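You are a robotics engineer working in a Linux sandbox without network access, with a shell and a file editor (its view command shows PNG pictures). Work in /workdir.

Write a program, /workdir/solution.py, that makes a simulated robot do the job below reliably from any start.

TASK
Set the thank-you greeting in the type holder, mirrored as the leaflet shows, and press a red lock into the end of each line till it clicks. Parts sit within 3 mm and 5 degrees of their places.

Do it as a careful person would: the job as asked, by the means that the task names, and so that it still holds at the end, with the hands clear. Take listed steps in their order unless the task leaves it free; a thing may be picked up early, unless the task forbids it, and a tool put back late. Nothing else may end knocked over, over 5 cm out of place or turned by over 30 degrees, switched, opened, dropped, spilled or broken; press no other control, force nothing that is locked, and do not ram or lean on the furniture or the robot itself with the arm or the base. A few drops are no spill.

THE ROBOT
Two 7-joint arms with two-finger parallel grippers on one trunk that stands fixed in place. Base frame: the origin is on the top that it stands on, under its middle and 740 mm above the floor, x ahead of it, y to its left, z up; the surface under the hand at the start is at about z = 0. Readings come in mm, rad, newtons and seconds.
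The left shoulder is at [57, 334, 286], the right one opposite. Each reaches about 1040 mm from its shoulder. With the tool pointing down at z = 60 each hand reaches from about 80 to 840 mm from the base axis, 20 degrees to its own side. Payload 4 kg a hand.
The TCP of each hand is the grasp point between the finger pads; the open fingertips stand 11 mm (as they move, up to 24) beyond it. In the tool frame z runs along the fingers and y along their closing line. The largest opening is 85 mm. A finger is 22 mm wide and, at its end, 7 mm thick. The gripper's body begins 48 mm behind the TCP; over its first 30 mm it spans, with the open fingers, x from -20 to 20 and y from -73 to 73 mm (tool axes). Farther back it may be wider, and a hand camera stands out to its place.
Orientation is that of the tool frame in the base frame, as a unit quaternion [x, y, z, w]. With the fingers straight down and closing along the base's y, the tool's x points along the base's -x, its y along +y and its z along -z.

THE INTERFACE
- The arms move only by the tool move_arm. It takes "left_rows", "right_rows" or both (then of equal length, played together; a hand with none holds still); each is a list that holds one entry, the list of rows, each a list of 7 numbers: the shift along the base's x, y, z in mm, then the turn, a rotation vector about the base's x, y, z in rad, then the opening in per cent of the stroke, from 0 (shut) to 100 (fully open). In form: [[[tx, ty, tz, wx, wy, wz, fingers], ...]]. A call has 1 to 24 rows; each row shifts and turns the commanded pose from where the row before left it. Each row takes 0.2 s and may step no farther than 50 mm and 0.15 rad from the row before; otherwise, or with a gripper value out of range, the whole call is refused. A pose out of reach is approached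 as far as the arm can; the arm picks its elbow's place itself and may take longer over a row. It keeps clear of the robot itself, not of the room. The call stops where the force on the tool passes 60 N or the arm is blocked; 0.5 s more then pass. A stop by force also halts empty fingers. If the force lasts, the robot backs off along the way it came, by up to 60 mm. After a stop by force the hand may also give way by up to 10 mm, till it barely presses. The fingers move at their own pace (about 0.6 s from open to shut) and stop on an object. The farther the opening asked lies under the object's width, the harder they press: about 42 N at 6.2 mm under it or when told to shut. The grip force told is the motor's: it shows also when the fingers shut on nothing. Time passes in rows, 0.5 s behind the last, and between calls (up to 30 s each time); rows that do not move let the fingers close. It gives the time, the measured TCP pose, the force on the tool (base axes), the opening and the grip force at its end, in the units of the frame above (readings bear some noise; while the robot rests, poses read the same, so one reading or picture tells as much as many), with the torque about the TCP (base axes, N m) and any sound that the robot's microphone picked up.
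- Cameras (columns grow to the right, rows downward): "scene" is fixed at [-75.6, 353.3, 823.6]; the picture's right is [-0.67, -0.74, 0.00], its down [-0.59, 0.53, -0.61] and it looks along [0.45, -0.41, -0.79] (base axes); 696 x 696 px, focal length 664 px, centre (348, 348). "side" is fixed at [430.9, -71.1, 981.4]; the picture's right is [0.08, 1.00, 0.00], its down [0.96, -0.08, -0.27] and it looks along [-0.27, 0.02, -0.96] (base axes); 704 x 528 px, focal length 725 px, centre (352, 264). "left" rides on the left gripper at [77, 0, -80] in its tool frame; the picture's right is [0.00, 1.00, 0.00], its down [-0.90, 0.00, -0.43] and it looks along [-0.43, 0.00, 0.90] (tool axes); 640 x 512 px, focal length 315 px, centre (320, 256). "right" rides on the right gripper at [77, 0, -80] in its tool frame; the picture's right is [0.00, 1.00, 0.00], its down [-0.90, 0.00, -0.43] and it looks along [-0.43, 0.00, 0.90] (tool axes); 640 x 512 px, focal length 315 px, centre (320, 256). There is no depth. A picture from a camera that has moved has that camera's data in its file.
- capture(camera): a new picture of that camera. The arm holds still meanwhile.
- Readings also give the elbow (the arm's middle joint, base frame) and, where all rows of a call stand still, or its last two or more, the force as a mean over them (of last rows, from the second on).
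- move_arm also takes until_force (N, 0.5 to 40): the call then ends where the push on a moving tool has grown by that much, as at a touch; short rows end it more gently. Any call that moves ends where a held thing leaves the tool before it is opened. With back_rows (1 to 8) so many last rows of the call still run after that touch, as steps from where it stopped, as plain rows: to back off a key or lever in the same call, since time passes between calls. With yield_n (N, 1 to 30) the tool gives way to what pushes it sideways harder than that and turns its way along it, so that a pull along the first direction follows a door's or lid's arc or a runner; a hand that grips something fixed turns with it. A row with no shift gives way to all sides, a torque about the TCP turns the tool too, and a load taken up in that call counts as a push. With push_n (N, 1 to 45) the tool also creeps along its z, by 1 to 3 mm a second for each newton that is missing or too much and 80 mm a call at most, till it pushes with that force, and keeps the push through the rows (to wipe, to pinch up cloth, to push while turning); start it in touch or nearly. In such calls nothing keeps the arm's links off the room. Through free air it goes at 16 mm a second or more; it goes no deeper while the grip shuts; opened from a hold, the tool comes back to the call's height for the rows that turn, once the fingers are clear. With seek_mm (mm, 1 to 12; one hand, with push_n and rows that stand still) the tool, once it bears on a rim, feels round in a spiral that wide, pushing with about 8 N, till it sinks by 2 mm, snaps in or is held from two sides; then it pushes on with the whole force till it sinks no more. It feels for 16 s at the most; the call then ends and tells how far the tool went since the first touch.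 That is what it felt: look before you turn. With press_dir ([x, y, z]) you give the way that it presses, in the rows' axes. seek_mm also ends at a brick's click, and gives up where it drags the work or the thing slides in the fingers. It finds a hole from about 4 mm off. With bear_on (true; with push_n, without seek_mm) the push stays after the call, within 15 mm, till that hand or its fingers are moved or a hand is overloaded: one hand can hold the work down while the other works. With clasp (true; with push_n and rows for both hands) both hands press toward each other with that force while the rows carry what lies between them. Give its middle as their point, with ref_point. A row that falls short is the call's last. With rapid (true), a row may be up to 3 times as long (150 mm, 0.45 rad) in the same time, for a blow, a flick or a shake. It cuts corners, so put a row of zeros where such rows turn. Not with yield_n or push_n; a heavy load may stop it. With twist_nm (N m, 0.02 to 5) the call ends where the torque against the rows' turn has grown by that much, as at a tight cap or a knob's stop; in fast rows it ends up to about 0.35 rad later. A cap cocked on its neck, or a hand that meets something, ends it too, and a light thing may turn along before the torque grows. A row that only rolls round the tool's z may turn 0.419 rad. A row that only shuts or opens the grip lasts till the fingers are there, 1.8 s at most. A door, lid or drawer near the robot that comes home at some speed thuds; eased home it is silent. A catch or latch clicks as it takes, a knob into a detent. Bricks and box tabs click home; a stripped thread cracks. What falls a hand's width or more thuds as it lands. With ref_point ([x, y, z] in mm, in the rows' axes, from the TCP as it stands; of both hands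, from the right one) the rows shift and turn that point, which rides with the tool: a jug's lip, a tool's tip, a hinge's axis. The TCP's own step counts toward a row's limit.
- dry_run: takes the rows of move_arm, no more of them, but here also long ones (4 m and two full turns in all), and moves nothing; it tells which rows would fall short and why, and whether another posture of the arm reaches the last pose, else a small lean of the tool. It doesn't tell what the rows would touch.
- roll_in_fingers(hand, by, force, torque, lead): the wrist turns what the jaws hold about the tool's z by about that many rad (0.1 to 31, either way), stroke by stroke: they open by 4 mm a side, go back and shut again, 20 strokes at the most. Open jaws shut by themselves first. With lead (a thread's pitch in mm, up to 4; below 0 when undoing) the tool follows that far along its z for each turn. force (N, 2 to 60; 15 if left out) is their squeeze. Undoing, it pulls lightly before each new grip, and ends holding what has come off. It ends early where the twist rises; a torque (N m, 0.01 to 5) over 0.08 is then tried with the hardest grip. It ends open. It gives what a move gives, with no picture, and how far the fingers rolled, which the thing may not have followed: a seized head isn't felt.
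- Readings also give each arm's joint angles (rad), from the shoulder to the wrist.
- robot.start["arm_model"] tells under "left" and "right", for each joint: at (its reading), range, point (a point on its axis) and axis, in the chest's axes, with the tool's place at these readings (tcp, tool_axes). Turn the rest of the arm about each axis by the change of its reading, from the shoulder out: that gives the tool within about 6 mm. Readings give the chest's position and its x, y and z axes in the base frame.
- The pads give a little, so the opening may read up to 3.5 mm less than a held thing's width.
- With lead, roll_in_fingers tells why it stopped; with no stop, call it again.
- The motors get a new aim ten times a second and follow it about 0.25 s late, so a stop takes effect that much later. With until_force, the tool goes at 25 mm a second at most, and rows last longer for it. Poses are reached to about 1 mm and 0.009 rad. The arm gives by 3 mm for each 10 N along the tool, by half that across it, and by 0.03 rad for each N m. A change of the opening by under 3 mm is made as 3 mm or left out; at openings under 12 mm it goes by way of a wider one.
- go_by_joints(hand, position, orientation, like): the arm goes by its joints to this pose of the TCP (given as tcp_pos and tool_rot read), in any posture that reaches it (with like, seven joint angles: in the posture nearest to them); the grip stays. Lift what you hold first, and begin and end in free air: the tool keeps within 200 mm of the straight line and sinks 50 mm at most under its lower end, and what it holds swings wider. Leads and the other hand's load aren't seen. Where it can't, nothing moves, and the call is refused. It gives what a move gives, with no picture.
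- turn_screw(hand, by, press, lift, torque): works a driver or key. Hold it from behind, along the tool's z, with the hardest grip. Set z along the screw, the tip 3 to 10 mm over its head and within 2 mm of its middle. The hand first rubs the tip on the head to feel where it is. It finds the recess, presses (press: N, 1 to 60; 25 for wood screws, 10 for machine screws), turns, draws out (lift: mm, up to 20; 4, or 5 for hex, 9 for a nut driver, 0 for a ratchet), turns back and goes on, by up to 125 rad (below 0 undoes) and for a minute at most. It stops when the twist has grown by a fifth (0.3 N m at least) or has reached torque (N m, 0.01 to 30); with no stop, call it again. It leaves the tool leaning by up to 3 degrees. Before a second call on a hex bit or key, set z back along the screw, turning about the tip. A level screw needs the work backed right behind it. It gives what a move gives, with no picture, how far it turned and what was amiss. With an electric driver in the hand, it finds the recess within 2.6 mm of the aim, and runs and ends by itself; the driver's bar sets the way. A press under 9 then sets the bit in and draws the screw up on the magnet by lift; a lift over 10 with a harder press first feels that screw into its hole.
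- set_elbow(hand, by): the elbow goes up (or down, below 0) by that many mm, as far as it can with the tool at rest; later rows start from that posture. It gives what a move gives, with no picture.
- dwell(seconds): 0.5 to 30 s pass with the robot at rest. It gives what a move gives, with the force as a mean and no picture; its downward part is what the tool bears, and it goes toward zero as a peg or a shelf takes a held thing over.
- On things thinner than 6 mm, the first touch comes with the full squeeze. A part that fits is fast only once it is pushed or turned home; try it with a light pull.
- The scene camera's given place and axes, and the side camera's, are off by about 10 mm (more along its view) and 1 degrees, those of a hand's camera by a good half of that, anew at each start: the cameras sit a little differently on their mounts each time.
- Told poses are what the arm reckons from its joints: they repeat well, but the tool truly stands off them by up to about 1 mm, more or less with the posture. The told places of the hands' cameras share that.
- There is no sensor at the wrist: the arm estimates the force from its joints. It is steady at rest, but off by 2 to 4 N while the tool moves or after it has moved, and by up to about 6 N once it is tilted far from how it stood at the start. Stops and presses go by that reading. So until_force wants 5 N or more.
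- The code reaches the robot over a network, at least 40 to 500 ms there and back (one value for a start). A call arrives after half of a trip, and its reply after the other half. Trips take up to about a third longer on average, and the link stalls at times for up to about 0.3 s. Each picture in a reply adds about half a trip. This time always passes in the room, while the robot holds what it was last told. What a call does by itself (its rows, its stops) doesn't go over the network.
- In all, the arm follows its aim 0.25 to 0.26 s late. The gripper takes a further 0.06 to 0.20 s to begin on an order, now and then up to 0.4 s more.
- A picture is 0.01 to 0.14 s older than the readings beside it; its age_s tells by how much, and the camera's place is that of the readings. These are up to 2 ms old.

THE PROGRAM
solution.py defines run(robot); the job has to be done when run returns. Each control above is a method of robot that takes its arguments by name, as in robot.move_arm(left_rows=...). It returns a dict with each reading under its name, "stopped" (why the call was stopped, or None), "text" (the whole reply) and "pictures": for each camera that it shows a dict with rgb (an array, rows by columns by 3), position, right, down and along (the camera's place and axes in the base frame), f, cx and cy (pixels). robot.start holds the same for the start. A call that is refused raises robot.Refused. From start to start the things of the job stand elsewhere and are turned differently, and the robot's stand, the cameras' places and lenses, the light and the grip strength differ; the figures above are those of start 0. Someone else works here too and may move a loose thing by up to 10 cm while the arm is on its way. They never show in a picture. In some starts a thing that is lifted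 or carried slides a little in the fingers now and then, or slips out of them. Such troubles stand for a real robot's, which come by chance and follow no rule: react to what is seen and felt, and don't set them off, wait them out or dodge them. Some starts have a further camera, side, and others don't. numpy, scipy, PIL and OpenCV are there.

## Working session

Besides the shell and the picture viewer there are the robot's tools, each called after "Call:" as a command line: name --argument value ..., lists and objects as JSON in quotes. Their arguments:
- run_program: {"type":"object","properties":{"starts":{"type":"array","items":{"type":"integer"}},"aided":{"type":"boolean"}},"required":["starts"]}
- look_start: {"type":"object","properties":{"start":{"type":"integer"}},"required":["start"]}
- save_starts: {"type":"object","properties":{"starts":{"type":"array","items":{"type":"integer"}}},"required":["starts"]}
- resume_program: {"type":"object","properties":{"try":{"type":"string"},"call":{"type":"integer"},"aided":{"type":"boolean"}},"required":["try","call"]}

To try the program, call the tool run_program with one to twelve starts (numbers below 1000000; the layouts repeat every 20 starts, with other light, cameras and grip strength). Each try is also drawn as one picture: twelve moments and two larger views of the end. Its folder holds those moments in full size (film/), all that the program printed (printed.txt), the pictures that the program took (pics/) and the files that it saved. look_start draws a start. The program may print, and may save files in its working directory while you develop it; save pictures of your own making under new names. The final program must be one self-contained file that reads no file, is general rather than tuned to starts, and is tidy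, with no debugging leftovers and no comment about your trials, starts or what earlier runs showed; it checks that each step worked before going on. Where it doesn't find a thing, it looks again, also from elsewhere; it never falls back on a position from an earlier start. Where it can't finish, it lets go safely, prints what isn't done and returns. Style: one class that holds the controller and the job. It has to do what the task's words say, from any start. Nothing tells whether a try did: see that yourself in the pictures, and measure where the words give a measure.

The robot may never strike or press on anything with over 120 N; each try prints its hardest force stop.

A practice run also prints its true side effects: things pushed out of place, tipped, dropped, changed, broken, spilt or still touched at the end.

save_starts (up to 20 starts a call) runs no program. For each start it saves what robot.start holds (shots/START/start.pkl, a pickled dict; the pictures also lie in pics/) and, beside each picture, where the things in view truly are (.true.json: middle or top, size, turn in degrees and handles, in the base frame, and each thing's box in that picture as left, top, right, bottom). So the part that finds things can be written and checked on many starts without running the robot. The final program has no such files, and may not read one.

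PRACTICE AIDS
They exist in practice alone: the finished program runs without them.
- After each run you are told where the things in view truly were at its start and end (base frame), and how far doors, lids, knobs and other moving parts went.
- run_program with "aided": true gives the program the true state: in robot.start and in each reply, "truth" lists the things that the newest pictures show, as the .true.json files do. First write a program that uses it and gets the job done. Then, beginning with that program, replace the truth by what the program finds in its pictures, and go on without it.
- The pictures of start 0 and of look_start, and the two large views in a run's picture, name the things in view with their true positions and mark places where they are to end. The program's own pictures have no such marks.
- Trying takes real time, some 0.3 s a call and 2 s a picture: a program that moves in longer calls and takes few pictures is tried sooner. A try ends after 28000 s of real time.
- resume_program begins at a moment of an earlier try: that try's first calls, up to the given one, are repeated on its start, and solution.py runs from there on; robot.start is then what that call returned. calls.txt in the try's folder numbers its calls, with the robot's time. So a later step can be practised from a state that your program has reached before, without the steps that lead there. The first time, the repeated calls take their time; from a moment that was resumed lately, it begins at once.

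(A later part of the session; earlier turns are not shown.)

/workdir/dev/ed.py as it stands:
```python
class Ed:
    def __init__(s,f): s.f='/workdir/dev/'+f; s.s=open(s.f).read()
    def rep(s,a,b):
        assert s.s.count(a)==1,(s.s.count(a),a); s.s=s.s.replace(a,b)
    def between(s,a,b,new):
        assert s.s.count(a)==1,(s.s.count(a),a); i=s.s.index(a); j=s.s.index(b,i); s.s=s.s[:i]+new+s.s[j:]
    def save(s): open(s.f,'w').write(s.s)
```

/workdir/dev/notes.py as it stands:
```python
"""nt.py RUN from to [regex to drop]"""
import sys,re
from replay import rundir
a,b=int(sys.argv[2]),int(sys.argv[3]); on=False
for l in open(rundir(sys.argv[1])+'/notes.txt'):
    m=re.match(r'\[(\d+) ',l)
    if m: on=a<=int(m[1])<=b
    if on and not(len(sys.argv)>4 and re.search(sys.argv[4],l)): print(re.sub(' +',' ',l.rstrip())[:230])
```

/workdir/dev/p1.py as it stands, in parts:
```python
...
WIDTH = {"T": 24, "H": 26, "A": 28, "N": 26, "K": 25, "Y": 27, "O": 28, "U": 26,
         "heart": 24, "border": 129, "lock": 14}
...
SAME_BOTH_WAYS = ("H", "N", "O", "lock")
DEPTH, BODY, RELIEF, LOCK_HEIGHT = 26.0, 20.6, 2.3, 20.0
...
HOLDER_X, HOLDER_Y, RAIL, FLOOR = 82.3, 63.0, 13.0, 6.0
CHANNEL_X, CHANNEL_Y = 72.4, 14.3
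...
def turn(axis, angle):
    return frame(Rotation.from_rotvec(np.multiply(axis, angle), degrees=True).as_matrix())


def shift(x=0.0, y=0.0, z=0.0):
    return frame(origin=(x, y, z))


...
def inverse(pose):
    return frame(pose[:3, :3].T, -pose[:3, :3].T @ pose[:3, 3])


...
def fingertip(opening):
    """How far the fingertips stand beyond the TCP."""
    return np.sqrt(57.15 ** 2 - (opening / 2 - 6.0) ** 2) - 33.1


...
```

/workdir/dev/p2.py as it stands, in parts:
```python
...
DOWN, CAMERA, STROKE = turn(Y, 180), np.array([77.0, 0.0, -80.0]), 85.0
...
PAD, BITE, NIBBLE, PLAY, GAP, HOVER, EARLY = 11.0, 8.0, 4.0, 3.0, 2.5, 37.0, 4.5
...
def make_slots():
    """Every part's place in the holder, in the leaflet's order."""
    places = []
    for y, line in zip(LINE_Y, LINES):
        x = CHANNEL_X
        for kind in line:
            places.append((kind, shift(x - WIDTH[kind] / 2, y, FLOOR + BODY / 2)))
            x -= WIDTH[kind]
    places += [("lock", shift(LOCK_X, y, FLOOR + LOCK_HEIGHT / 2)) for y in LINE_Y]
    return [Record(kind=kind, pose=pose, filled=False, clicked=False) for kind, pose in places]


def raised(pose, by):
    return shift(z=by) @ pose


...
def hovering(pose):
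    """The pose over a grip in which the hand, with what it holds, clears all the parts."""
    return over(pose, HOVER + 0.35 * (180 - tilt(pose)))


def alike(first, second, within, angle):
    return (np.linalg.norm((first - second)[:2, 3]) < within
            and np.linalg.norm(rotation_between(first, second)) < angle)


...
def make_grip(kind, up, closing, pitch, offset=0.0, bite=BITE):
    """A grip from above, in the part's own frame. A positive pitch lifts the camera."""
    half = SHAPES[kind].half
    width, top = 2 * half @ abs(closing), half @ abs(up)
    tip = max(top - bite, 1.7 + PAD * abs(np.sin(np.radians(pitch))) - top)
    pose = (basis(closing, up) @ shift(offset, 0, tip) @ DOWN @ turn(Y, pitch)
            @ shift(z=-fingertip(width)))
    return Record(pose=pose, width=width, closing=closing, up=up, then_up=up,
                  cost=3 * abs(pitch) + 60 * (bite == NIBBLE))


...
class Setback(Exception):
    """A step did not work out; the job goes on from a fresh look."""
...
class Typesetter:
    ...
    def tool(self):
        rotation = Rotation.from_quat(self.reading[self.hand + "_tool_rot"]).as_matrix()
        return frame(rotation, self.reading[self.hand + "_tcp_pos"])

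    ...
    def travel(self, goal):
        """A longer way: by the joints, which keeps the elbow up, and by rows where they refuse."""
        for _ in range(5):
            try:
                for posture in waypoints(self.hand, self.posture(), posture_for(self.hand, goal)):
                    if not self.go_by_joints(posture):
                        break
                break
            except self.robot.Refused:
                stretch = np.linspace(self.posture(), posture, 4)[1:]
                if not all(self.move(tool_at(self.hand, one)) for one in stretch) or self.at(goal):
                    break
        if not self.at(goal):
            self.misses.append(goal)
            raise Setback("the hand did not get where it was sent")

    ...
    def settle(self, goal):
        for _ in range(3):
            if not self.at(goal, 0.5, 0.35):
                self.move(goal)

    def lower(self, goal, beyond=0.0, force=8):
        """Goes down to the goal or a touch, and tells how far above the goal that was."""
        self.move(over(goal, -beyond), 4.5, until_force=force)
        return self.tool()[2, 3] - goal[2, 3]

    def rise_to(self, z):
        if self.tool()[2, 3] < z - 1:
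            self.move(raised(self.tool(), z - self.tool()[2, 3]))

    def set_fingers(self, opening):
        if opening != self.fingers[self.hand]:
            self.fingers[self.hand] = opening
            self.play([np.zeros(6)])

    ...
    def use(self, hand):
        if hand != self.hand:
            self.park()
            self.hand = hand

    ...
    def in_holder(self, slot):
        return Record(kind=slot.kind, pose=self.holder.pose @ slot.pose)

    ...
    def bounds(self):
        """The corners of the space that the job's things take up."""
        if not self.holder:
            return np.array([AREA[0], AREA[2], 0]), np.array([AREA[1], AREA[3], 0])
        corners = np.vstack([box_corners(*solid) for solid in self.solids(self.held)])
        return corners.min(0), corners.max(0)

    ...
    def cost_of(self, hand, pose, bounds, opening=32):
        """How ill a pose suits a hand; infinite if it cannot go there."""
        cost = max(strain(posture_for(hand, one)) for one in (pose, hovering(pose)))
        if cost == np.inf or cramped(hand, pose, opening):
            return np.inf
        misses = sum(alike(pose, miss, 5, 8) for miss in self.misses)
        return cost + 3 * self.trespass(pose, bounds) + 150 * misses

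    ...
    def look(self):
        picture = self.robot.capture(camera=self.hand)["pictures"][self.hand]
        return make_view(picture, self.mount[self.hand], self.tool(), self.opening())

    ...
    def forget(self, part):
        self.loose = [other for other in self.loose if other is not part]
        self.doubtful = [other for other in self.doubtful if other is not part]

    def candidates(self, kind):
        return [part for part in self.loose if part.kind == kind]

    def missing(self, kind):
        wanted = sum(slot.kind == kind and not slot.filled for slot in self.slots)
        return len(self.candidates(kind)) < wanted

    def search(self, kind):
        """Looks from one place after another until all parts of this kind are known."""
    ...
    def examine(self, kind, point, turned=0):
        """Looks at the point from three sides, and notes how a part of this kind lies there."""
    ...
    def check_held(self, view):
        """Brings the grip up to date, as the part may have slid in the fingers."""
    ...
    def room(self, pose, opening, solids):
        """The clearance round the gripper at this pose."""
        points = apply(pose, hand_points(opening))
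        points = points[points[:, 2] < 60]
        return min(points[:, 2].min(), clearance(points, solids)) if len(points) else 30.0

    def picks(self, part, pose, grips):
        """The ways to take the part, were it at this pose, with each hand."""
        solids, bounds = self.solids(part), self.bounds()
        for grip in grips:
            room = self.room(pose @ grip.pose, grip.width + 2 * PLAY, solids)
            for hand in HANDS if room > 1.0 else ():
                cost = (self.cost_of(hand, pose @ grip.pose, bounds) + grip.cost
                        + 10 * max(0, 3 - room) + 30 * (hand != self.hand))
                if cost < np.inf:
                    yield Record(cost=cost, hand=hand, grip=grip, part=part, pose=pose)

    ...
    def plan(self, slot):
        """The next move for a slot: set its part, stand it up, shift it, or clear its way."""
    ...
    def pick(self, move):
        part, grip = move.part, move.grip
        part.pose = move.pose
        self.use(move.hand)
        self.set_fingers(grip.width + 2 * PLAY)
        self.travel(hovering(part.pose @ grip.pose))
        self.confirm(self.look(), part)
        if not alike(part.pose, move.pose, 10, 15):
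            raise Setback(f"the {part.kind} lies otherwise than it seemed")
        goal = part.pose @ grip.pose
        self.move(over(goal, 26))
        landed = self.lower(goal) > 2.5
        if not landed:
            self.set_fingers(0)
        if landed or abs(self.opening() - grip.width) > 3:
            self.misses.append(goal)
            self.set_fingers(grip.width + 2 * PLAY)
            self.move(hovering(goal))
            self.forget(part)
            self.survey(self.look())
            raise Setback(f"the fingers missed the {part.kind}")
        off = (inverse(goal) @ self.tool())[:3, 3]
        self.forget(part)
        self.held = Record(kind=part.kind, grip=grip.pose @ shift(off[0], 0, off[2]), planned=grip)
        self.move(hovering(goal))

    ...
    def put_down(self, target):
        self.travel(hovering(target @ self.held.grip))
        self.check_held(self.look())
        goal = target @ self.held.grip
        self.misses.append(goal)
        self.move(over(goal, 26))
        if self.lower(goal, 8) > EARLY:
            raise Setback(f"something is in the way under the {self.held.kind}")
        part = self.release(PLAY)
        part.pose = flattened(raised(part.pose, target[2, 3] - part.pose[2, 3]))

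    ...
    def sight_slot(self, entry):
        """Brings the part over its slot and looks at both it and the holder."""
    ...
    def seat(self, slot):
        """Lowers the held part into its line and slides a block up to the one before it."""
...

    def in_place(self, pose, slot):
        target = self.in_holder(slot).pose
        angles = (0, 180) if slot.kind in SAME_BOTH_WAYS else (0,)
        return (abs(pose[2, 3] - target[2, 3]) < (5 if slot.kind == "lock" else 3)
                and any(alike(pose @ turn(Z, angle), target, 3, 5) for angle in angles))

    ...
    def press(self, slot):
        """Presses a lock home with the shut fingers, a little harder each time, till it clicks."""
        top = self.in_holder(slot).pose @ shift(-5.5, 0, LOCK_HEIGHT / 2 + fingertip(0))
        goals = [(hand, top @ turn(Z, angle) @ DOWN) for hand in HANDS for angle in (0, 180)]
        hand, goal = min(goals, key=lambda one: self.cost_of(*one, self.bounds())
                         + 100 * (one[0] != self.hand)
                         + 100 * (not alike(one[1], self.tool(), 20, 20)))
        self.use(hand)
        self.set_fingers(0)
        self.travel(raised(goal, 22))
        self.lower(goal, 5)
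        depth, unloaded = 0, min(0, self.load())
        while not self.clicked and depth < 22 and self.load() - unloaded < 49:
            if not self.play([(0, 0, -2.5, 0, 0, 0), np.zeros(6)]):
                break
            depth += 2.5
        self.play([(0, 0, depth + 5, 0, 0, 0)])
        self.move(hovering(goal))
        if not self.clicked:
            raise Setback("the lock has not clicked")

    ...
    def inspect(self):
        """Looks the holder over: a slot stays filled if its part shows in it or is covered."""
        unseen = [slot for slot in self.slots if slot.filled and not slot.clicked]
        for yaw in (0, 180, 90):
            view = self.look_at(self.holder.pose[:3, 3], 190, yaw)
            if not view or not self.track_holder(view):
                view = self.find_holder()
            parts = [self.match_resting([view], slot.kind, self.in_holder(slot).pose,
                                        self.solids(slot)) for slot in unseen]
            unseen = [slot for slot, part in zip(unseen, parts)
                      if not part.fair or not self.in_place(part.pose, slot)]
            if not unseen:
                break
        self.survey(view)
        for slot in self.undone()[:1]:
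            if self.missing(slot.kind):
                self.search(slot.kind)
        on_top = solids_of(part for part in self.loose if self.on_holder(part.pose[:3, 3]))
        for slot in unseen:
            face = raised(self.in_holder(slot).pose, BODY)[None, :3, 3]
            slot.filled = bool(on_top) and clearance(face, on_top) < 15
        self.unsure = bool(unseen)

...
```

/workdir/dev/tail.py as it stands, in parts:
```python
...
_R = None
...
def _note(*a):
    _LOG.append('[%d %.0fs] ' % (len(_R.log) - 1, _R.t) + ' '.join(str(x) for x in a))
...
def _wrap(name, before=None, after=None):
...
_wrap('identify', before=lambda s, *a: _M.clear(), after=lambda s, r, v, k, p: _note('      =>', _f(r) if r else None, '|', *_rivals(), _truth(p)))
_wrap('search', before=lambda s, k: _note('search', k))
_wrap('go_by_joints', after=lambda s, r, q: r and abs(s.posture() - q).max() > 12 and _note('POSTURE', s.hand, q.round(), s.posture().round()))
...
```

```bash
cd /workdir/dev; grep -n "PLAY" p2.py; python3 - <<'E'
from ed import Ed
e=Ed('p2.py')
e.rep('''    return Record(pose=pose, width=width, closing=closing, up=up, then_up=up,
                  cost=3 * abs(pitch) + 60 * (bite == NIBBLE))''','''    play, cost = (PLAY / 2, 60) if bite == NIBBLE else (PLAY, 0)
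    return Record(pose=pose, width=width, closing=closing, up=up, then_up=up,
                  play=play, cost=cost + 3 * abs(pitch))''')
e.rep('''            room = self.room(pose @ grip.pose, grip.width + 2 * PLAY, solids)
            for hand in HANDS if room > 1.0 else ():''','''            room = self.room(pose @ grip.pose, grip.width + 2 * grip.play, solids)
            for hand in HANDS if room > grip.play / 3 else ():''')
e.rep('''        self.use(move.hand)
        self.set_fingers(grip.width + 2 * PLAY)''','''        self.use(move.hand)
        self.set_fingers(grip.width + 2 * grip.play)''')
e.rep('''            self.misses.append(goal)
            self.set_fingers(grip.width + 2 * PLAY)''','''            self.misses.append(goal)
            self.set_fingers(grip.width + 2 * grip.play)''')
e.rep('''        self.travel(hovering(target @ self.held.grip))
        self.check_held(self.look())
''','''        hover = hovering(target @ self.held.grip)
        self.rise_to(hover[2, 3])
        self.travel(raised(hover, max(0, self.tool()[2, 3] - hover[2, 3])))
        self.check_held(self.look())
''')
e.between('    def in_place(self, pose, slot):','        self.lower(goal, 5)\n','''    def lag(self, part, slot):
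        """How far back from the slot its part sits in the line; infinite if it is not in it."""
        target = self.in_holder(slot).pose
        x, _, z = (inverse(target) @ part.pose)[:3, 3]
        angles = (0, 180) if slot.kind in SAME_BOTH_WAYS else (0,)
        lined_up = any(alike(part.pose @ turn(Z, angle), target @ shift(x), 3, 6) for angle in angles)
        return -x if lined_up and x < 4 and abs(z) < (5 if slot.kind == "lock" else 3) else np.inf

    def in_place(self, part, slot):
        return self.lag(part, slot) < (3.5 if slot.kind == "lock" else 2.0)

    def in_line(self, slot):
        """The loose part of the slot's kind that sits in its line, if there is one."""
        parts = [part for part in self.candidates(slot.kind) if self.lag(part, slot) < np.inf]
        return min(parts, key=lambda part: self.lag(part, slot), default=None)

    def fill(self, slot):
        """Makes one move toward the slot's part sitting in it."""
        if self.missing(slot.kind):
            self.search(slot.kind)
        for part in self.candidates(slot.kind):
            if not part.checked:
                self.examine(part.kind, part.pose[:3, 3])
        part = self.in_line(slot)
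        if part and not self.in_place(part, slot) and slot.kind != "lock":
            self.close_up(slot)
        elif self.candidates(slot.kind) and not (part and self.in_place(part, slot)):
            move = self.plan(slot)
            self.pick(move)
            self.clicked = False
            if move.slot:
                self.seat(slot)
            else:
                self.put_down(move.target)
        part = self.in_line(slot)
        if part and self.in_place(part, slot):
            self.forget(part)
            slot.filled = True

    def point_at(self, spot):
        """Brings the shut fingers of the better placed hand over a spot; tells their goal."""
        goals = [(hand, spot @ turn(Z, angle) @ DOWN @ shift(z=-fingertip(0)))
                 for hand in HANDS for angle in (0, 180)]
        hand, goal = min(goals, key=lambda one: self.cost_of(*one, self.bounds())
                         + 100 * (one[0] != self.hand)
                         + 100 * (not alike(one[1], self.tool(), 20, 20)))
        self.use(hand)
        self.set_fingers(0)
        self.travel(raised(goal, 48 - spot[2, 3]))
        return goal

    def close_up(self, slot):
        """Pushes the blocks that have slid back in a line up to the arrow end again."""
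        line = [other for other in self.slots[slot.index:]
                if other.kind != "lock" and other.pose[1, 3] == slot.pose[1, 3]]
        line = list(itertools.takewhile(lambda other: other.filled or self.in_line(other), line))
        last = line[-1]
        way = 4.5 + (0 if last.filled else self.lag(self.in_line(last), last))
        start = self.point_at(self.in_holder(last).pose @ shift(
            0.5 - way - WIDTH[last.kind] / 2 - PAD, 0, RAIL + 3.5 - last.pose[2, 3]))
        if self.lower(start) > 2:
            raise Setback(f"something is in the way behind the {last.kind}")
        self.settle(start)
        along = self.holder.pose[:3, 0]
        self.move(shift(*way * along) @ start, 2.0)
        self.move(shift(*(way - 2) * along) @ start)
        self.move(hovering(self.tool()))
        for other in line:
            self.forget(self.in_line(other))
            other.filled = True
        self.unsure = True

    def press(self, slot):
        """Presses a lock home with the shut fingers, a little harder each time, till it clicks."""
        goal = self.point_at(self.in_holder(slot).pose @ shift(-5.5, 0, LOCK_HEIGHT / 2))
''')
e.rep('''if not part.fair or not self.in_place(part.pose, slot)]''','''if not part.fair or not self.in_place(part, slot)]''')
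e.rep('''    return [Record(kind=kind, pose=pose, filled=False, clicked=False) for kind, pose in places]''','''    return [Record(index=index, kind=kind, pose=pose, filled=False, clicked=False)
            for index, (kind, pose) in enumerate(places)]''')
e.save()
E
grep -h "\-> .* H \[" ../runs/01[2-7]_start*/notes.txt | python3 -c "
import sys,re,numpy as np
W={'T':[60.4],'H':[35.4],'A':[8.4],'N':[-18.6],'K':[-44.1],'heart':[60.4,-44.6],'Y':[34.9],'O':[7.4],'U':[-19.6],'border':[7.9],'lock':[-64.7]}
D={}
for l in sys.stdin:
    k=re.search(r'-> (\w+)\(',l)[1]; v=eval(l[l.rindex('['):])
    lag=min((w-v[0] for w in W[k]),key=abs)
    if abs(lag)<6 and abs(v[2]-16.3)<3 and abs(v[1])<45: D.setdefault(k,[]).append(lag)
for k,v in D.items(): print(k,len(v),np.round(np.percentile(v,[0,10,50,90,100]),1))
"; grep -n "SAME_BOTH_WAYS\b" p2.py | head
```

```text
81:PAD, BITE, NIBBLE, PLAY, GAP, HOVER, EARLY = 11.0, 8.0, 4.0, 3.0, 2.5, 37.0, 4.5
664:            room = self.room(pose @ grip.pose, grip.width + 2 * PLAY, solids)
716:                    and self.room(end, grip.width + 2 * PLAY, solids) > 1.0):
775:        self.set_fingers(grip.width + 2 * PLAY)
787:            self.set_fingers(grip.width + 2 * PLAY)
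814:        part = self.release(PLAY)
979:            self.release(PLAY)
T 21 [-0.8 -0.6 -0.3  0.1  0.3]
H 21 [-0.4 -0.4  0.2  0.6  1.4]
A 21 [0.1 0.2 0.4 1.  1.2]
N 21 [-0.1 -0.   0.2  0.7  0.7]
K 20 [-0.2 -0.1  0.7  1.4  1.6]
heart 36 [-0.5 -0.3  0.1  0.6  1. ]
Y 18 [-0.2 -0.1  0.2  0.6  1. ]
O 17 [-0.2 -0.2  0.   0.9  1.2]
U 16 [-0.3 -0.2 -0.   0.5  0.8]
border 14 [-0.2 -0.1  0.3  0.6  1. ]
lock 32 [-0.8 -0.4 -0.   0.8  1.1]
678:        for angle in (0, 180) if part.kind in SAME_BOTH_WAYS else (0,):
870:        angles = (0, 180) if slot.kind in SAME_BOTH_WAYS else (0,)
```

```bash
cd /workdir/dev; python3 - <<'E'
from ed import Ed
e=Ed('p2.py')
e.rep('''        return self.lag(part, slot) < (3.5 if slot.kind == "lock" else 2.0)''','''        return self.lag(part, slot) < (np.inf if slot.kind == "lock" else 2.3)''')
e.between('''        part = self.in_line(slot)
        if part and not self.in_place(part, slot) and''','    def point_at(','''        if self.candidates(slot.kind) and not self.in_line(slot):
            move = self.plan(slot)
            self.pick(move)
            self.clicked = False
            if move.slot:
                self.seat(slot)
            else:
                self.put_down(move.target)
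        part = self.in_line(slot)
        if part and self.in_place(part, slot):
            self.forget(part)
            slot.filled = True
        elif part:
            self.close_up(slot)

''')
e.save()
E
cat > drops2.py <<'E'
# Harness: seats blocks too far back, or lets go of them just over the slot.
_rng = None
_seat = Typesetter.seat
_done = set()
def _seat_badly(self, slot):
    global _rng
    if _rng is None: _rng = np.random.default_rng(int(abs(_R.start['left_tcp_pos'][0]) * 1000))
    if id(slot) in _done or _rng.random() > _DROP: return _seat(self, slot)
    _done.add(id(slot)); how = _rng.choice(['back', 'over', 'turned'])
    room = slot.pose[0, 3] - WIDTH[slot.kind] / 2 + CHANNEL_X - 1.5
    if how == 'back' and slot.kind != 'lock':
        self.sight_slot(slot.pose @ shift(-min(room, _rng.uniform(3, 25))))
        self.lower(raised(self.tool(), -HOVER), 3)
    elif how == 'turned' and slot.kind not in ('lock', 'border'):
        entry = slot.pose @ shift(-min(room - 2, _rng.uniform(5, 12))) @ turn(Z, 180)
        if self.cost_of(self.hand, self.holder.pose @ entry @ self.held.grip, self.bounds()) > 100: return _seat(self, slot)
        self.sight_slot(entry)
        self.lower(raised(self.tool(), -HOVER), 3)
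    else:
        how = 'over'
        self.sight_slot(slot.pose @ shift(*_rng.normal(0, 4, 2)) @ turn(Z, _rng.normal(0, 6)))
    _note('DROP', how, slot.kind)
    width, self.held = self.held.planned.width, None
    self.set_fingers(width + 4); self.rise_to(85); self.set_fingers(0)
    raise Setback('dropped on purpose ' + how)
Typesetter.seat = _seat_badly
E
cat build.sh
```

```text
#!/bin/bash
cd /workdir
if [ "$1" = final ]; then cat dev/p1.py dev/p2.py > solution.py
elif [ "$1" = drops ]; then (cat dev/p1.py dev/p2.py dev/tail.py; echo "_DROP = $2"; cat dev/drops.py) > solution.py
else cat dev/p1.py dev/p2.py dev/tail.py > solution.py; fi
python3 -c "import solution" && wc -l solution.py; rm -rf __pycache__
```

```bash
cd /workdir/dev; python3 - <<'E'
from ed import Ed
e=Ed('p2.py')
e.rep('raised(hover, max(0, self.tool()[2, 3] - hover[2, 3]))','raised(hover, np.clip(self.tool()[2, 3] - hover[2, 3], 0, 110))')
e.save()
e=Ed('tail.py')
e.rep("_wrap('search',","_wrap('close_up', before=lambda s, sl: _note('CLOSE UP', sl.kind, '%.1f' % s.lag(s.in_line(sl), sl)))\n_wrap('search',")
e.save()
E
sed -i 's|elif \[ "$1" = drops \]; then|elif [ "${1:0:5}" = drops ]; then|; s|cat dev/drops.py|cat dev/$1.py|' build.sh; cd ..; dev/build.sh drops2 0.55
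```

```text
1876 solution.py
```

Call:
run_program --starts '[17,18,19]' --aided true

```text
start 17: the program ran to its end; ended at 1648 s after 832 calls; force stops 0; side effects: none; picture: runs/018_start17/film.png
truly, at the start (base frame, mm): type holder middle [198.0, -48.0, 7.0], turned -92.0 degrees; letter t block middle [235.0, 222.0, 18.0], turned -90.0 degrees; letter h block middle [214.0, -186.0, 18.0], turned 172.0 degrees; letter a block middle [278.0, -329.0, 18.0], turned -89.0 degrees; letter n block middle [235.0, 98.0, 18.0], turned -90.0 degrees; letter k block middle [287.0, 222.0, 18.0], turned -90.0 degrees; heart type block middle [294.0, 82.0, 18.0], turned 70.0 degrees; letter y block middle [226.0, -305.0, 18.0], turned 162.0 degrees; letter o block middle [296.0, 163.0, 18.0], turned -117.0 degrees; letter u block middle [235.0, 160.0, 18.0], turned -90.0 degrees; heart type block middle [277.0, -267.0, 18.0], turned -89.0 degrees; wavy border stamp middle [173.0, -268.0, 18.0], turned -89.0 degrees; line lock middle [183.0, 222.0, 16.0], turned -90.0 degrees; line lock middle [183.0, 160.0, 16.0], turned -90.0 degrees; line lock middle [195.0, 109.0, 13.0], turned -99.0 degrees; type holder leaflet middle [488.0, -4.0, 133.0], turned -99.0 degrees
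truly, at the end (base frame, mm): type holder middle [198.0, -47.0, 7.0], turned -92.0 degrees; letter t block middle [238.0, -109.0, 18.0], turned -92.0 degrees; letter h block middle [239.0, -84.0, 18.0], turned 88.0 degrees; letter a block middle [239.0, -56.0, 18.0], turned -92.0 degrees; letter n block middle [240.0, -30.0, 18.0], turned -92.0 degrees; letter k block middle [241.0, -4.0, 18.0], turned -92.0 degrees; heart type block middle [199.0, -2.0, 18.0], turned -91.0 degrees; letter y block middle [198.0, -82.0, 18.0], turned -91.0 degrees; letter o block middle [199.0, -54.0, 18.0], turned 89.0 degrees; letter u block middle [199.0, -27.0, 18.0], turned -91.0 degrees; heart type block middle [197.0, -107.0, 18.0], turned -91.0 degrees; wavy border stamp middle [157.0, -54.0, 18.0], turned -92.0 degrees; line lock middle [241.0, 17.0, 16.0], turned -92.0 degrees; line lock middle [159.0, 19.0, 16.0], turned 88.0 degrees; line lock middle [200.0, 18.0, 16.0], turned -91.0 degrees
[60] Trying again: dropped on purpose turned.
[121] Trying again: dropped on purpose back.
[174] Trying again: dropped on purpose back.
[241] Trying again: dropped on purpose back.
[268] Trying again: dropped on purpose over.
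[384] Trying again: dropped on purpose over.
[426] Trying again: the border slipped out of the fingers.
[453] Trying again: something is in the way behind the A.
[593] Trying again: dropped on purpose over.
[675] Trying again: dropped on purpose over.
[832] The greeting is set and locked.
cpu 108 s, sim 1648 s, calls 833

start 18: the program ran to its end; ended at 1219 s after 648 calls; force stops 0; side effects: none; picture: runs/018_start18/film.png
truly, at the start (base frame, mm): type holder middle [199.0, -50.0, 7.0], turned 172.0 degrees; letter t block middle [245.0, 239.0, 18.0], turned -93.0 degrees; letter h block middle [230.0, -319.0, 18.0], turned -165.0 degrees; letter a block middle [278.0, -283.0, 18.0], turned -49.0 degrees; letter n block middle [237.0, 97.0, 18.0], turned 159.0 degrees; letter k block middle [296.0, 236.0, 18.0], turned -93.0 degrees; heart type block middle [289.0, 112.0, 18.0], turned -93.0 degrees; letter y block middle [225.0, -194.0, 18.0], turned -171.0 degrees; letter o block middle [285.0, 153.0, 18.0], turned 86.0 degrees; letter u block middle [241.0, 177.0, 18.0], turned -93.0 degrees; heart type block middle [297.0, -232.0, 18.0], turned -178.0 degrees; wavy border stamp middle [183.0, -280.0, 18.0], turned -90.0 degrees; line lock middle [193.0, 242.0, 16.0], turned -93.0 degrees; line lock middle [189.0, 180.0, 16.0], turned -93.0 degrees; line lock middle [185.0, 118.0, 16.0], turned -93.0 degrees; type holder leaflet middle [482.0, -145.0, 133.0], turned -99.0 degrees
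truly, at the end (base frame, mm): type holder middle [199.0, -50.0, 7.0], turned 172.0 degrees; letter t block middle [133.0, -82.0, 18.0], turned 172.0 degrees; letter h block middle [158.0, -86.0, 18.0], turned 172.0 degrees; letter a block middle [185.0, -89.0, 18.0], turned 172.0 degrees; letter n block middle [212.0, -93.0, 18.0], turned 172.0 degrees; letter k block middle [237.0, -96.0, 18.0], turned 172.0 degrees; heart type block middle [139.0, -42.0, 18.0], turned 172.0 degrees; letter y block middle [164.0, -45.0, 18.0], turned 172.0 degrees; letter o block middle [191.0, -49.0, 18.0], turned 173.0 degrees; letter u block middle [218.0, -53.0, 18.0], turned 172.0 degrees; heart type block middle [243.0, -56.0, 18.0], turned 172.0 degrees; wavy border stamp middle [196.0, -8.0, 18.0], turned 172.0 degrees; line lock middle [269.0, -18.0, 16.0], turned 173.0 degrees; line lock middle [263.0, -58.0, 16.0], turned 172.0 degrees; line lock middle [258.0, -99.0, 16.0], turned 172.0 degrees
[118] Trying again: dropped on purpose back.
[146] Trying again: dropped on purpose over.
[260] Trying again: dropped on purpose over.
[300] Trying again: the Y lies otherwise than it seemed.
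[395] Trying again: dropped on purpose back.
[429] Trying again: dropped on purpose over.
[499] Trying again: dropped on purpose over.
[576] Trying again: dropped on purpose over.
[648] The greeting is set and locked.
cpu 69 s, sim 1219 s, calls 649

start 19: the program ran to its end; ended at 1653 s after 761 calls; force stops 0; side effects: none; picture: runs/018_start19/film.png
truly, at the start (base frame, mm): type holder middle [199.0, 39.0, 7.0], turned -12.0 degrees; letter t block middle [245.0, 337.0, 18.0], turned -92.0 degrees; letter h block middle [236.0, -176.0, 18.0], turned -89.0 degrees; letter a block middle [230.0, -231.0, 18.0], turned -115.0 degrees; letter n block middle [238.0, 222.0, 18.0], turned 91.0 degrees; letter k block middle [297.0, 335.0, 18.0], turned -92.0 degrees; heart type block middle [292.0, 211.0, 18.0], turned -92.0 degrees; letter y block middle [247.0, -114.0, 18.0], turned 5.0 degrees; letter o block middle [294.0, 273.0, 18.0], turned -92.0 degrees; letter u block middle [242.0, 275.0, 18.0], turned -92.0 degrees; heart type block middle [297.0, -143.0, 18.0], turned 9.0 degrees; wavy border stamp middle [184.0, -177.0, 18.0], turned -89.0 degrees; line lock middle [199.0, 348.0, 13.0], turned -119.0 degrees; line lock middle [190.0, 277.0, 16.0], turned -92.0 degrees; line lock middle [188.0, 215.0, 16.0], turned -92.0 degrees; type holder leaflet middle [488.0, -41.0, 133.0], turned -93.0 degrees
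truly, at the end (base frame, mm): type holder middle [200.0, 39.0, 7.0], turned -12.0 degrees; letter t block middle [268.0, 67.0, 18.0], turned -12.0 degrees; letter h block middle [243.0, 71.0, 18.0], turned -12.0 degrees; letter a block middle [216.0, 77.0, 18.0], turned -12.0 degrees; letter n block middle [190.0, 84.0, 18.0], turned 168.0 degrees; letter k block middle [165.0, 89.0, 18.0], turned -12.0 degrees; heart type block middle [156.0, 48.0, 18.0], turned -12.0 degrees; letter y block middle [234.0, 32.0, 18.0], turned -12.0 degrees; letter o block middle [207.0, 38.0, 18.0], turned -12.0 degrees; letter u block middle [181.0, 43.0, 18.0], turned -12.0 degrees; heart type block middle [259.0, 26.0, 18.0], turned -12.0 degrees; wavy border stamp middle [199.0, -2.0, 18.0], turned -12.0 degrees; line lock middle [127.0, 13.0, 16.0], turned -12.0 degrees; line lock middle [145.0, 93.0, 16.0], turned 168.0 degrees; line lock middle [136.0, 53.0, 16.0], turned -12.0 degrees
[63] Trying again: dropped on purpose over.
[87] Trying again: dropped on purpose back.
[163] Trying again: dropped on purpose turned.
[198] Trying again: dropped on purpose over.
[207] Trying again: the heart is not where it was.
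[214] Trying again: the heart lies otherwise than it seemed.
[282] Trying again: dropped on purpose over.
[309] Trying again: dropped on purpose over.
[383] Trying again: dropped on purpose over.
[478] Trying again: dropped on purpose over.
[597] Trying again: dropped on purpose over.
[697] Trying again: dropped on purpose over.
[761] The greeting is set and locked.
cpu 94 s, sim 1653 s, calls 762
```

```bash
cd /workdir; python3 dev/notes.py 18.17 384 500 "fingers|last|holder True|lock\(" | cut -c1-220 | head -70; grep -h "CLOSE" runs/018*/notes.txt | tr '\n' ';'; python3 dev/notes.py 18.19 196 232 "fingers|last|holder True|lock\(" | cut -c1-220 | head -50
```

```text
[384 761s] PRINT Trying again: dropped on purpose over.
[387 770s] survey left
[387 770s] search border
[390 782s] survey left
[390 782s] examine border [153. -60. 18.]
[396 801s] => border(152.1 -54.8 24.2 y-97.9 t75.3) s0.87 o0.87 l0.73 | border(152.1 -54.8 24.2 y-97.9 t75.3) s0.88 o0.87 l0.73 up[0, 1, 0] lean15 border(149.3 -54.8 24.6 y-99.4 t116.6) s0.35 o0.62 l0.68 up[0, -1, 0] lea
[396 801s] inspect ['T', 'H', 'A', 'N', 'K', 'heart', 'Y', 'O', 'U', 'heart'] min 1.25
[396 801s] PLAN border left border (152.1 -54.8 24.2 y-97.9 t75.3) -> (240.0 -223.8 70.5 y-15.0 t90.0) gripcost 90 cost 90 [-3, 83, 26] [67, -53, -16]
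[401 820s] confirm border (152.1 -54.8 24.2 y-97.9 t75.3)
[401 820s] -> border(152.5 -55.3 24.5 y-98.0 t75.9) s0.73 o0.74 l0.70 border(152.5 -55.3 24.5 y82.0 t75.9) s0.73 o0.74 l0.70 H [8.1, -45.27, 24.35, 75.69, -7.22, -3.1]
[403 824s] lower 0.3 xy [-0.2 0.6]
[411 839s] held 1 border(240.6 -223.5 130.2 y-14.9 t89.6) s0.64 o0.83 l0.70 change [0.8, -0.7, -0.53, -0.23, 0.01, -0.57]
[413 842s] lower 2.2 xy [ 0.1 -0.2] touch
[415 844s] PLAN border left border (240.3 -223.8 70.5 y-14.9 t90.0) -> (260.0 -243.8 16.3 y75.0 t0.0) gripcost 90 cost 90 [39, 49, 81] [67, -59, -2]
[421 855s] confirm border (240.3 -223.8 70.5 y-14.9 t90.0)
[421 855s] -> border(240.4 -223.8 70.4 y-15.9 t90.0) s0.89 o0.88 l0.81 border(240.4 -223.8 70.4 y-15.8 t90.0) s0.54 o0.50 l0.52 H
[423 858s] lower 0.7 xy [ 0.6 -0.9]
[426 863s] STOP stopped (left hand): the held thing left the tool; the commanded pose is now the measured one
[437 897s] survey left
[437 897s] search border
[441 908s] survey left
[441 908s] examine border [ 216. -212. 18.]
[447 925s] => border(213.6 -186.0 22.2 y99.0 t176.6) s0.90 o0.94 l0.70 | border(213.6 -186.0 22.2 y99.0 t176.6) s0.90 o0.94 l0.70 up[0, 0, -1] lean3 border(212.2 -186.9 24.5 y99.1 t111.8) s0.25 o0.43 l0.46 up[0, 1, 0] le
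[447 925s] inspect ['heart', 'Y', 'O', 'U', 'heart'] min 1.38
[447 925s] search T
[449 947s] survey left
 H(238.2 -80.6 16.4 y88.0 t0.0) s0.76 o0.77 l0.89
 T(237.1 -106.2 16.4 y-93.8 t0.0) s0.62 o0.72 l0.91
 A(238.8 -52.2 16.4 y-91.8 t0.0) s0.79 o0.78 l0.85
[449 947s] CLOSE UP T 3.6
[453 959s] lower 13.1 xy [ 0.6 -0. ] touch
[453 959s] PRINT Trying again: something is in the way behind the A.
[457 968s] survey left
 A(238.6 -52.1 16.6 y-91.9 t0.0) s0.87 o0.88 l0.94
 K(240.4 3.5 16.4 y-92.5 t0.0) s0.85 o0.79 l0.94
 H(238.2 -80.8 16.5 y88.2 t0.0) s0.74 o0.74 l0.97
 N(239.8 -24.1 16.4 y87.2 t0.0) s0.73 o0.70 l0.94
 T(237.3 -106.5 16.4 y-93.7 t0.0) s0.61 o0.68 l0.93
[457 968s] inspect ['heart', 'Y', 'O', 'U', 'heart'] min 9
[457 968s] CLOSE UP T 3.4
[461 981s] lower 0.4 xy [0. 0.4]
[470 995s] survey left
[470 995s] inspect ['T', 'H', 'A', 'N', 'K', 'heart', 'Y', 'O', 'U', 'heart'] min 9
[470 995s] PLAN border left border (213.6 -186.0 22.2 y99.0 t176.6) -> (220.0 -243.8 18.6 y105.0 t180.0) gripcost 0 cost 0 [2, 52, 5] [0, 55, 1]
[473 1006s] confirm border (213.6 -186.0 22.2 y99.0 t176.6)
[473 1006s] -> border(213.7 -186.2 22.1 y-81.0 t176.7) s0.87 o0.90 l0.70 border(213.7 -186.2 22.1 y99.0 t176.7) s0.87 o0.90 l0.70 H
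[475 1009s] lower -0.5 xy [-0.4 0.5]
[479 1012s] held 1 border(220.3 -243.0 59.1 y105.1 t179.2) s0.90 o0.88 l0.70 change [0.3, -0.21, -0.51, -0.02, -0.52, -0.13]
[481 1015s] lower 0.2 xy [ 0.1 -0.9] touch
[483 1018s] PLAN border right border (220.2 -244.7 18.6 y105.1 t180.0) -> (260.0 -203.8 70.5 y-60.0 t90.0) gripcost 90 cost 120 [-27, 39, -9] [36, 71, -170]
[493 1038s] confirm border (220.2 -244.7 18.6 y105.1 t180.0)
[493 1038s] -> border(219.8 -244.0 19.5 y105.0 t179.8) s0.94 o0.94 l0.70 border(219.8 -244.0 19.5 y-75.0 t179.8) s0.94 o0.94 l0.70 H
[495 1041s] lower 0.1 xy [0.5 0.5]
[124 288s] CLOSE UP A 19.6;[148 352s] CLOSE UP A 9.0;[178 411s] CLOSE UP N 14.9;[244 524s] CLOSE UP Y 7.4;[449 947s] CLOSE UP T 3.6;[457 968s] CLOSE UP T 3.4;[121 253s] CLOSE UP N 17.5;[398 750s] CLOSE UP heart 13.0;[90 239s] CLOSE UP H 11.4;[285 610s] CLOSE UP O 6.4;[198 427s] PRINT Trying again: dropped on purpose over.
[201 440s] survey right
 Y(247.1 -115.4 16.4 y5.2 t0.0) s0.80 o0.78 l0.89
[201 440s] search heart
[204 455s] survey right
 Y(246.8 -115.1 16.4 y5.1 t0.0) s0.77 o0.78 l0.88
 border(183.2 -177.8 16.4 y-89.2 t0.0) s0.76 o0.75 l0.86
 heart(253.1 27.4 16.4 y-20.3 t0.0) s0.53 o0.57 l0.95
[204 455s] inspect ['T', 'H', 'A', 'N', 'K'] min 9
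[204 455s] PLAN heart right heart (253.1 27.4 16.4 y-20.3 t0.0) -> (280.0 127.2 10.3 y-30.0 t0.0) gripcost 0 cost 0 [0, 30, -8] [0, 41, 4]
[207 465s] confirm heart (253.1 27.4 16.4 y-20.3 t0.0)
[207 465s] survey right
 heart(253.2 28.5 21.8 y-21.8 t5.1) s0.56 o0.53 l0.76
[207 465s] PRINT Trying again: the heart is not where it was.
[211 476s] survey right
 Y(246.8 -115.4 16.4 y5.3 t0.0) s0.77 o0.76 l0.89
[211 476s] inspect ['T', 'H', 'A', 'N', 'K'] min 9
[211 476s] PLAN heart right heart (253.2 28.5 21.8 y-21.8 t5.1) -> (280.0 127.2 10.3 y-30.0 t0.0) gripcost 0 cost 0 [0, 39, -7] [0, 41, 4]
[214 487s] confirm heart (253.2 28.5 21.8 y-21.8 t5.1)
[214 487s] -> heart(251.9 24.2 21.8 y-21.3 t23.4) s0.66 o0.66 l0.82 heart(253.1 29.4 22.6 y-23.1 t6.2) s0.54 o0.52 l0.81 H [54.26, -2.43, 21.74, -23.45, -0.29, -9.25]
[214 487s] PRINT Trying again: the heart lies otherwise than it seemed.
[217 496s] survey right
 Y(247.0 -115.6 16.4 y5.3 t0.0) s0.78 o0.77 l0.89
[217 496s] inspect ['T', 'H', 'A', 'N', 'K'] min 9
[217 496s] PLAN heart right heart (251.9 24.2 21.8 y-21.3 t23.4) -> (280.0 127.2 10.3 y-45.0 t0.0) gripcost 0 cost 0 [-4, 66, -1] [0, 41, 19]
[221 508s] confirm heart (251.9 24.2 21.8 y-21.3 t23.4)
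[221 508s] -> heart(251.8 23.9 21.6 y-21.5 t23.7) s0.70 o0.77 l0.87 heart(250.2 19.7 18.1 y-25.3 t6.0) s0.28 o0.45 l0.40 H [53.95, -2.78, 21.52, -23.72, 0.56, -9.2]
[223 512s] lower 0.6 xy [-0.1 -0.8]
[228 518s] held 19 heart(278.5 125.9 64.9 y-44.7 t7.1) s0.43 o0.55 l0.65 change [-0.07, 0.09, 0.67, 0.06, -0.53, -0.14]
[230 522s] lower 1.1 xy [0.6 0.6] touch
[232 524s] PLAN heart right heart (280.5 127.8 10.3 y-45.2 t0.0) -> slot gripcost 0 cost 9 [0, 42, -70] [0, 30, -107]
```

```bash
cd /workdir; dev/build.sh final; awk 'length>100{print FILENAME":"FNR": "length": "$0}' dev/p1.py dev/p2.py; python3 - <<'E'
import ast,re,collections
src=open('/workdir/solution.py').read(); t=ast.parse(src)
names=collections.Counter(re.findall(r'[A-Za-z_]\w*',src))
for n in ast.walk(t):
    if isinstance(n,(ast.FunctionDef,ast.ClassDef)) and names[n.name]<2: print('unused def',n.name)
    if isinstance(n,ast.Name) and isinstance(n.ctx,ast.Store) and names[n.id]<2: print('unused name',n.id)
    if isinstance(n,ast.keyword) and n.arg and names[n.arg]<2: print('kw once',n.arg,end='; ')
for f in ast.walk(t):
    if isinstance(f,ast.FunctionDef):
        loads={n.id for n in ast.walk(f) if isinstance(n,ast.Name) and isinstance(n.ctx,ast.Load)}
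        for n in ast.walk(f):
            if isinstance(n,ast.Name) and isinstance(n.ctx,ast.Store) and n.id not in loads and n.id!='_': print('unused local',f.name,n.id)
        for a in f.args.args:
            if a.arg not in loads and a.arg!='self': print('unused arg',f.name,a.arg)
        if 'self' not in loads and f.args.args and f.args.args[0].arg=='self': print('no self',f.name)
E
grep -n "camera=None\|, camera)" dev/p1.py; grep -n "edge_errors\|\.told\|\.tool\b[^(]" dev/p1.py dev/p2.py
```

```text
1754 solution.py
dev/p1.py:554: 103:     colours, wood, red = (pick_up_colours(one, pixels)[0] for one in (view.image, view.wood, view.red))
dev/p1.py:577: 101:         face = unit((face - (face * mask).sum(1, keepdims=True) / mask.sum(1, keepdims=True)) * mask)
dev/p2.py:27: 102:     cosines = (arm[2] / reach, (reach ** 2 + UPPER_ARM ** 2 - FOREARM ** 2) / (2 * reach * UPPER_ARM),
dev/p2.py:292: 101:         return distance(tool, goal) < within and np.linalg.norm(rotation_between(tool, goal)) < angle
dev/p2.py:456: 101:         best = least_squares(errors, np.r_[np.zeros(6), middle[:2], bearing(self.holder.pose[:, 0])])
dev/p2.py:689: 102:         corners = np.vstack([box_corners(*solid) for solid in solids_of(self.boards + [self.holder])])
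dev/p2.py:871: 102:         lined_up = any(alike(part.pose @ turn(Z, angle), target @ shift(x), 3, 6) for angle in angles)
unused def wrap
unused def __init__
kw once endpoint; kw once copy; kw once xtol; kw once until_force; kw once borderType; kw once orientation; kw once repeat; no self trespass
no self match
no self room
317:def project(view, points, camera=None):
424:def edge_errors(match, pose, camera=None):
425:    pixels = project(match.view, apply(pose, match.points), camera)
dev/p1.py:424:def edge_errors(match, pose, camera=None):
dev/p1.py:452:            errors = np.concatenate([edge_errors(match, pose) for match in matches])
dev/p2.py:446:                sightings.append((view.told, inverse(view.camera) @ found.pose))
```

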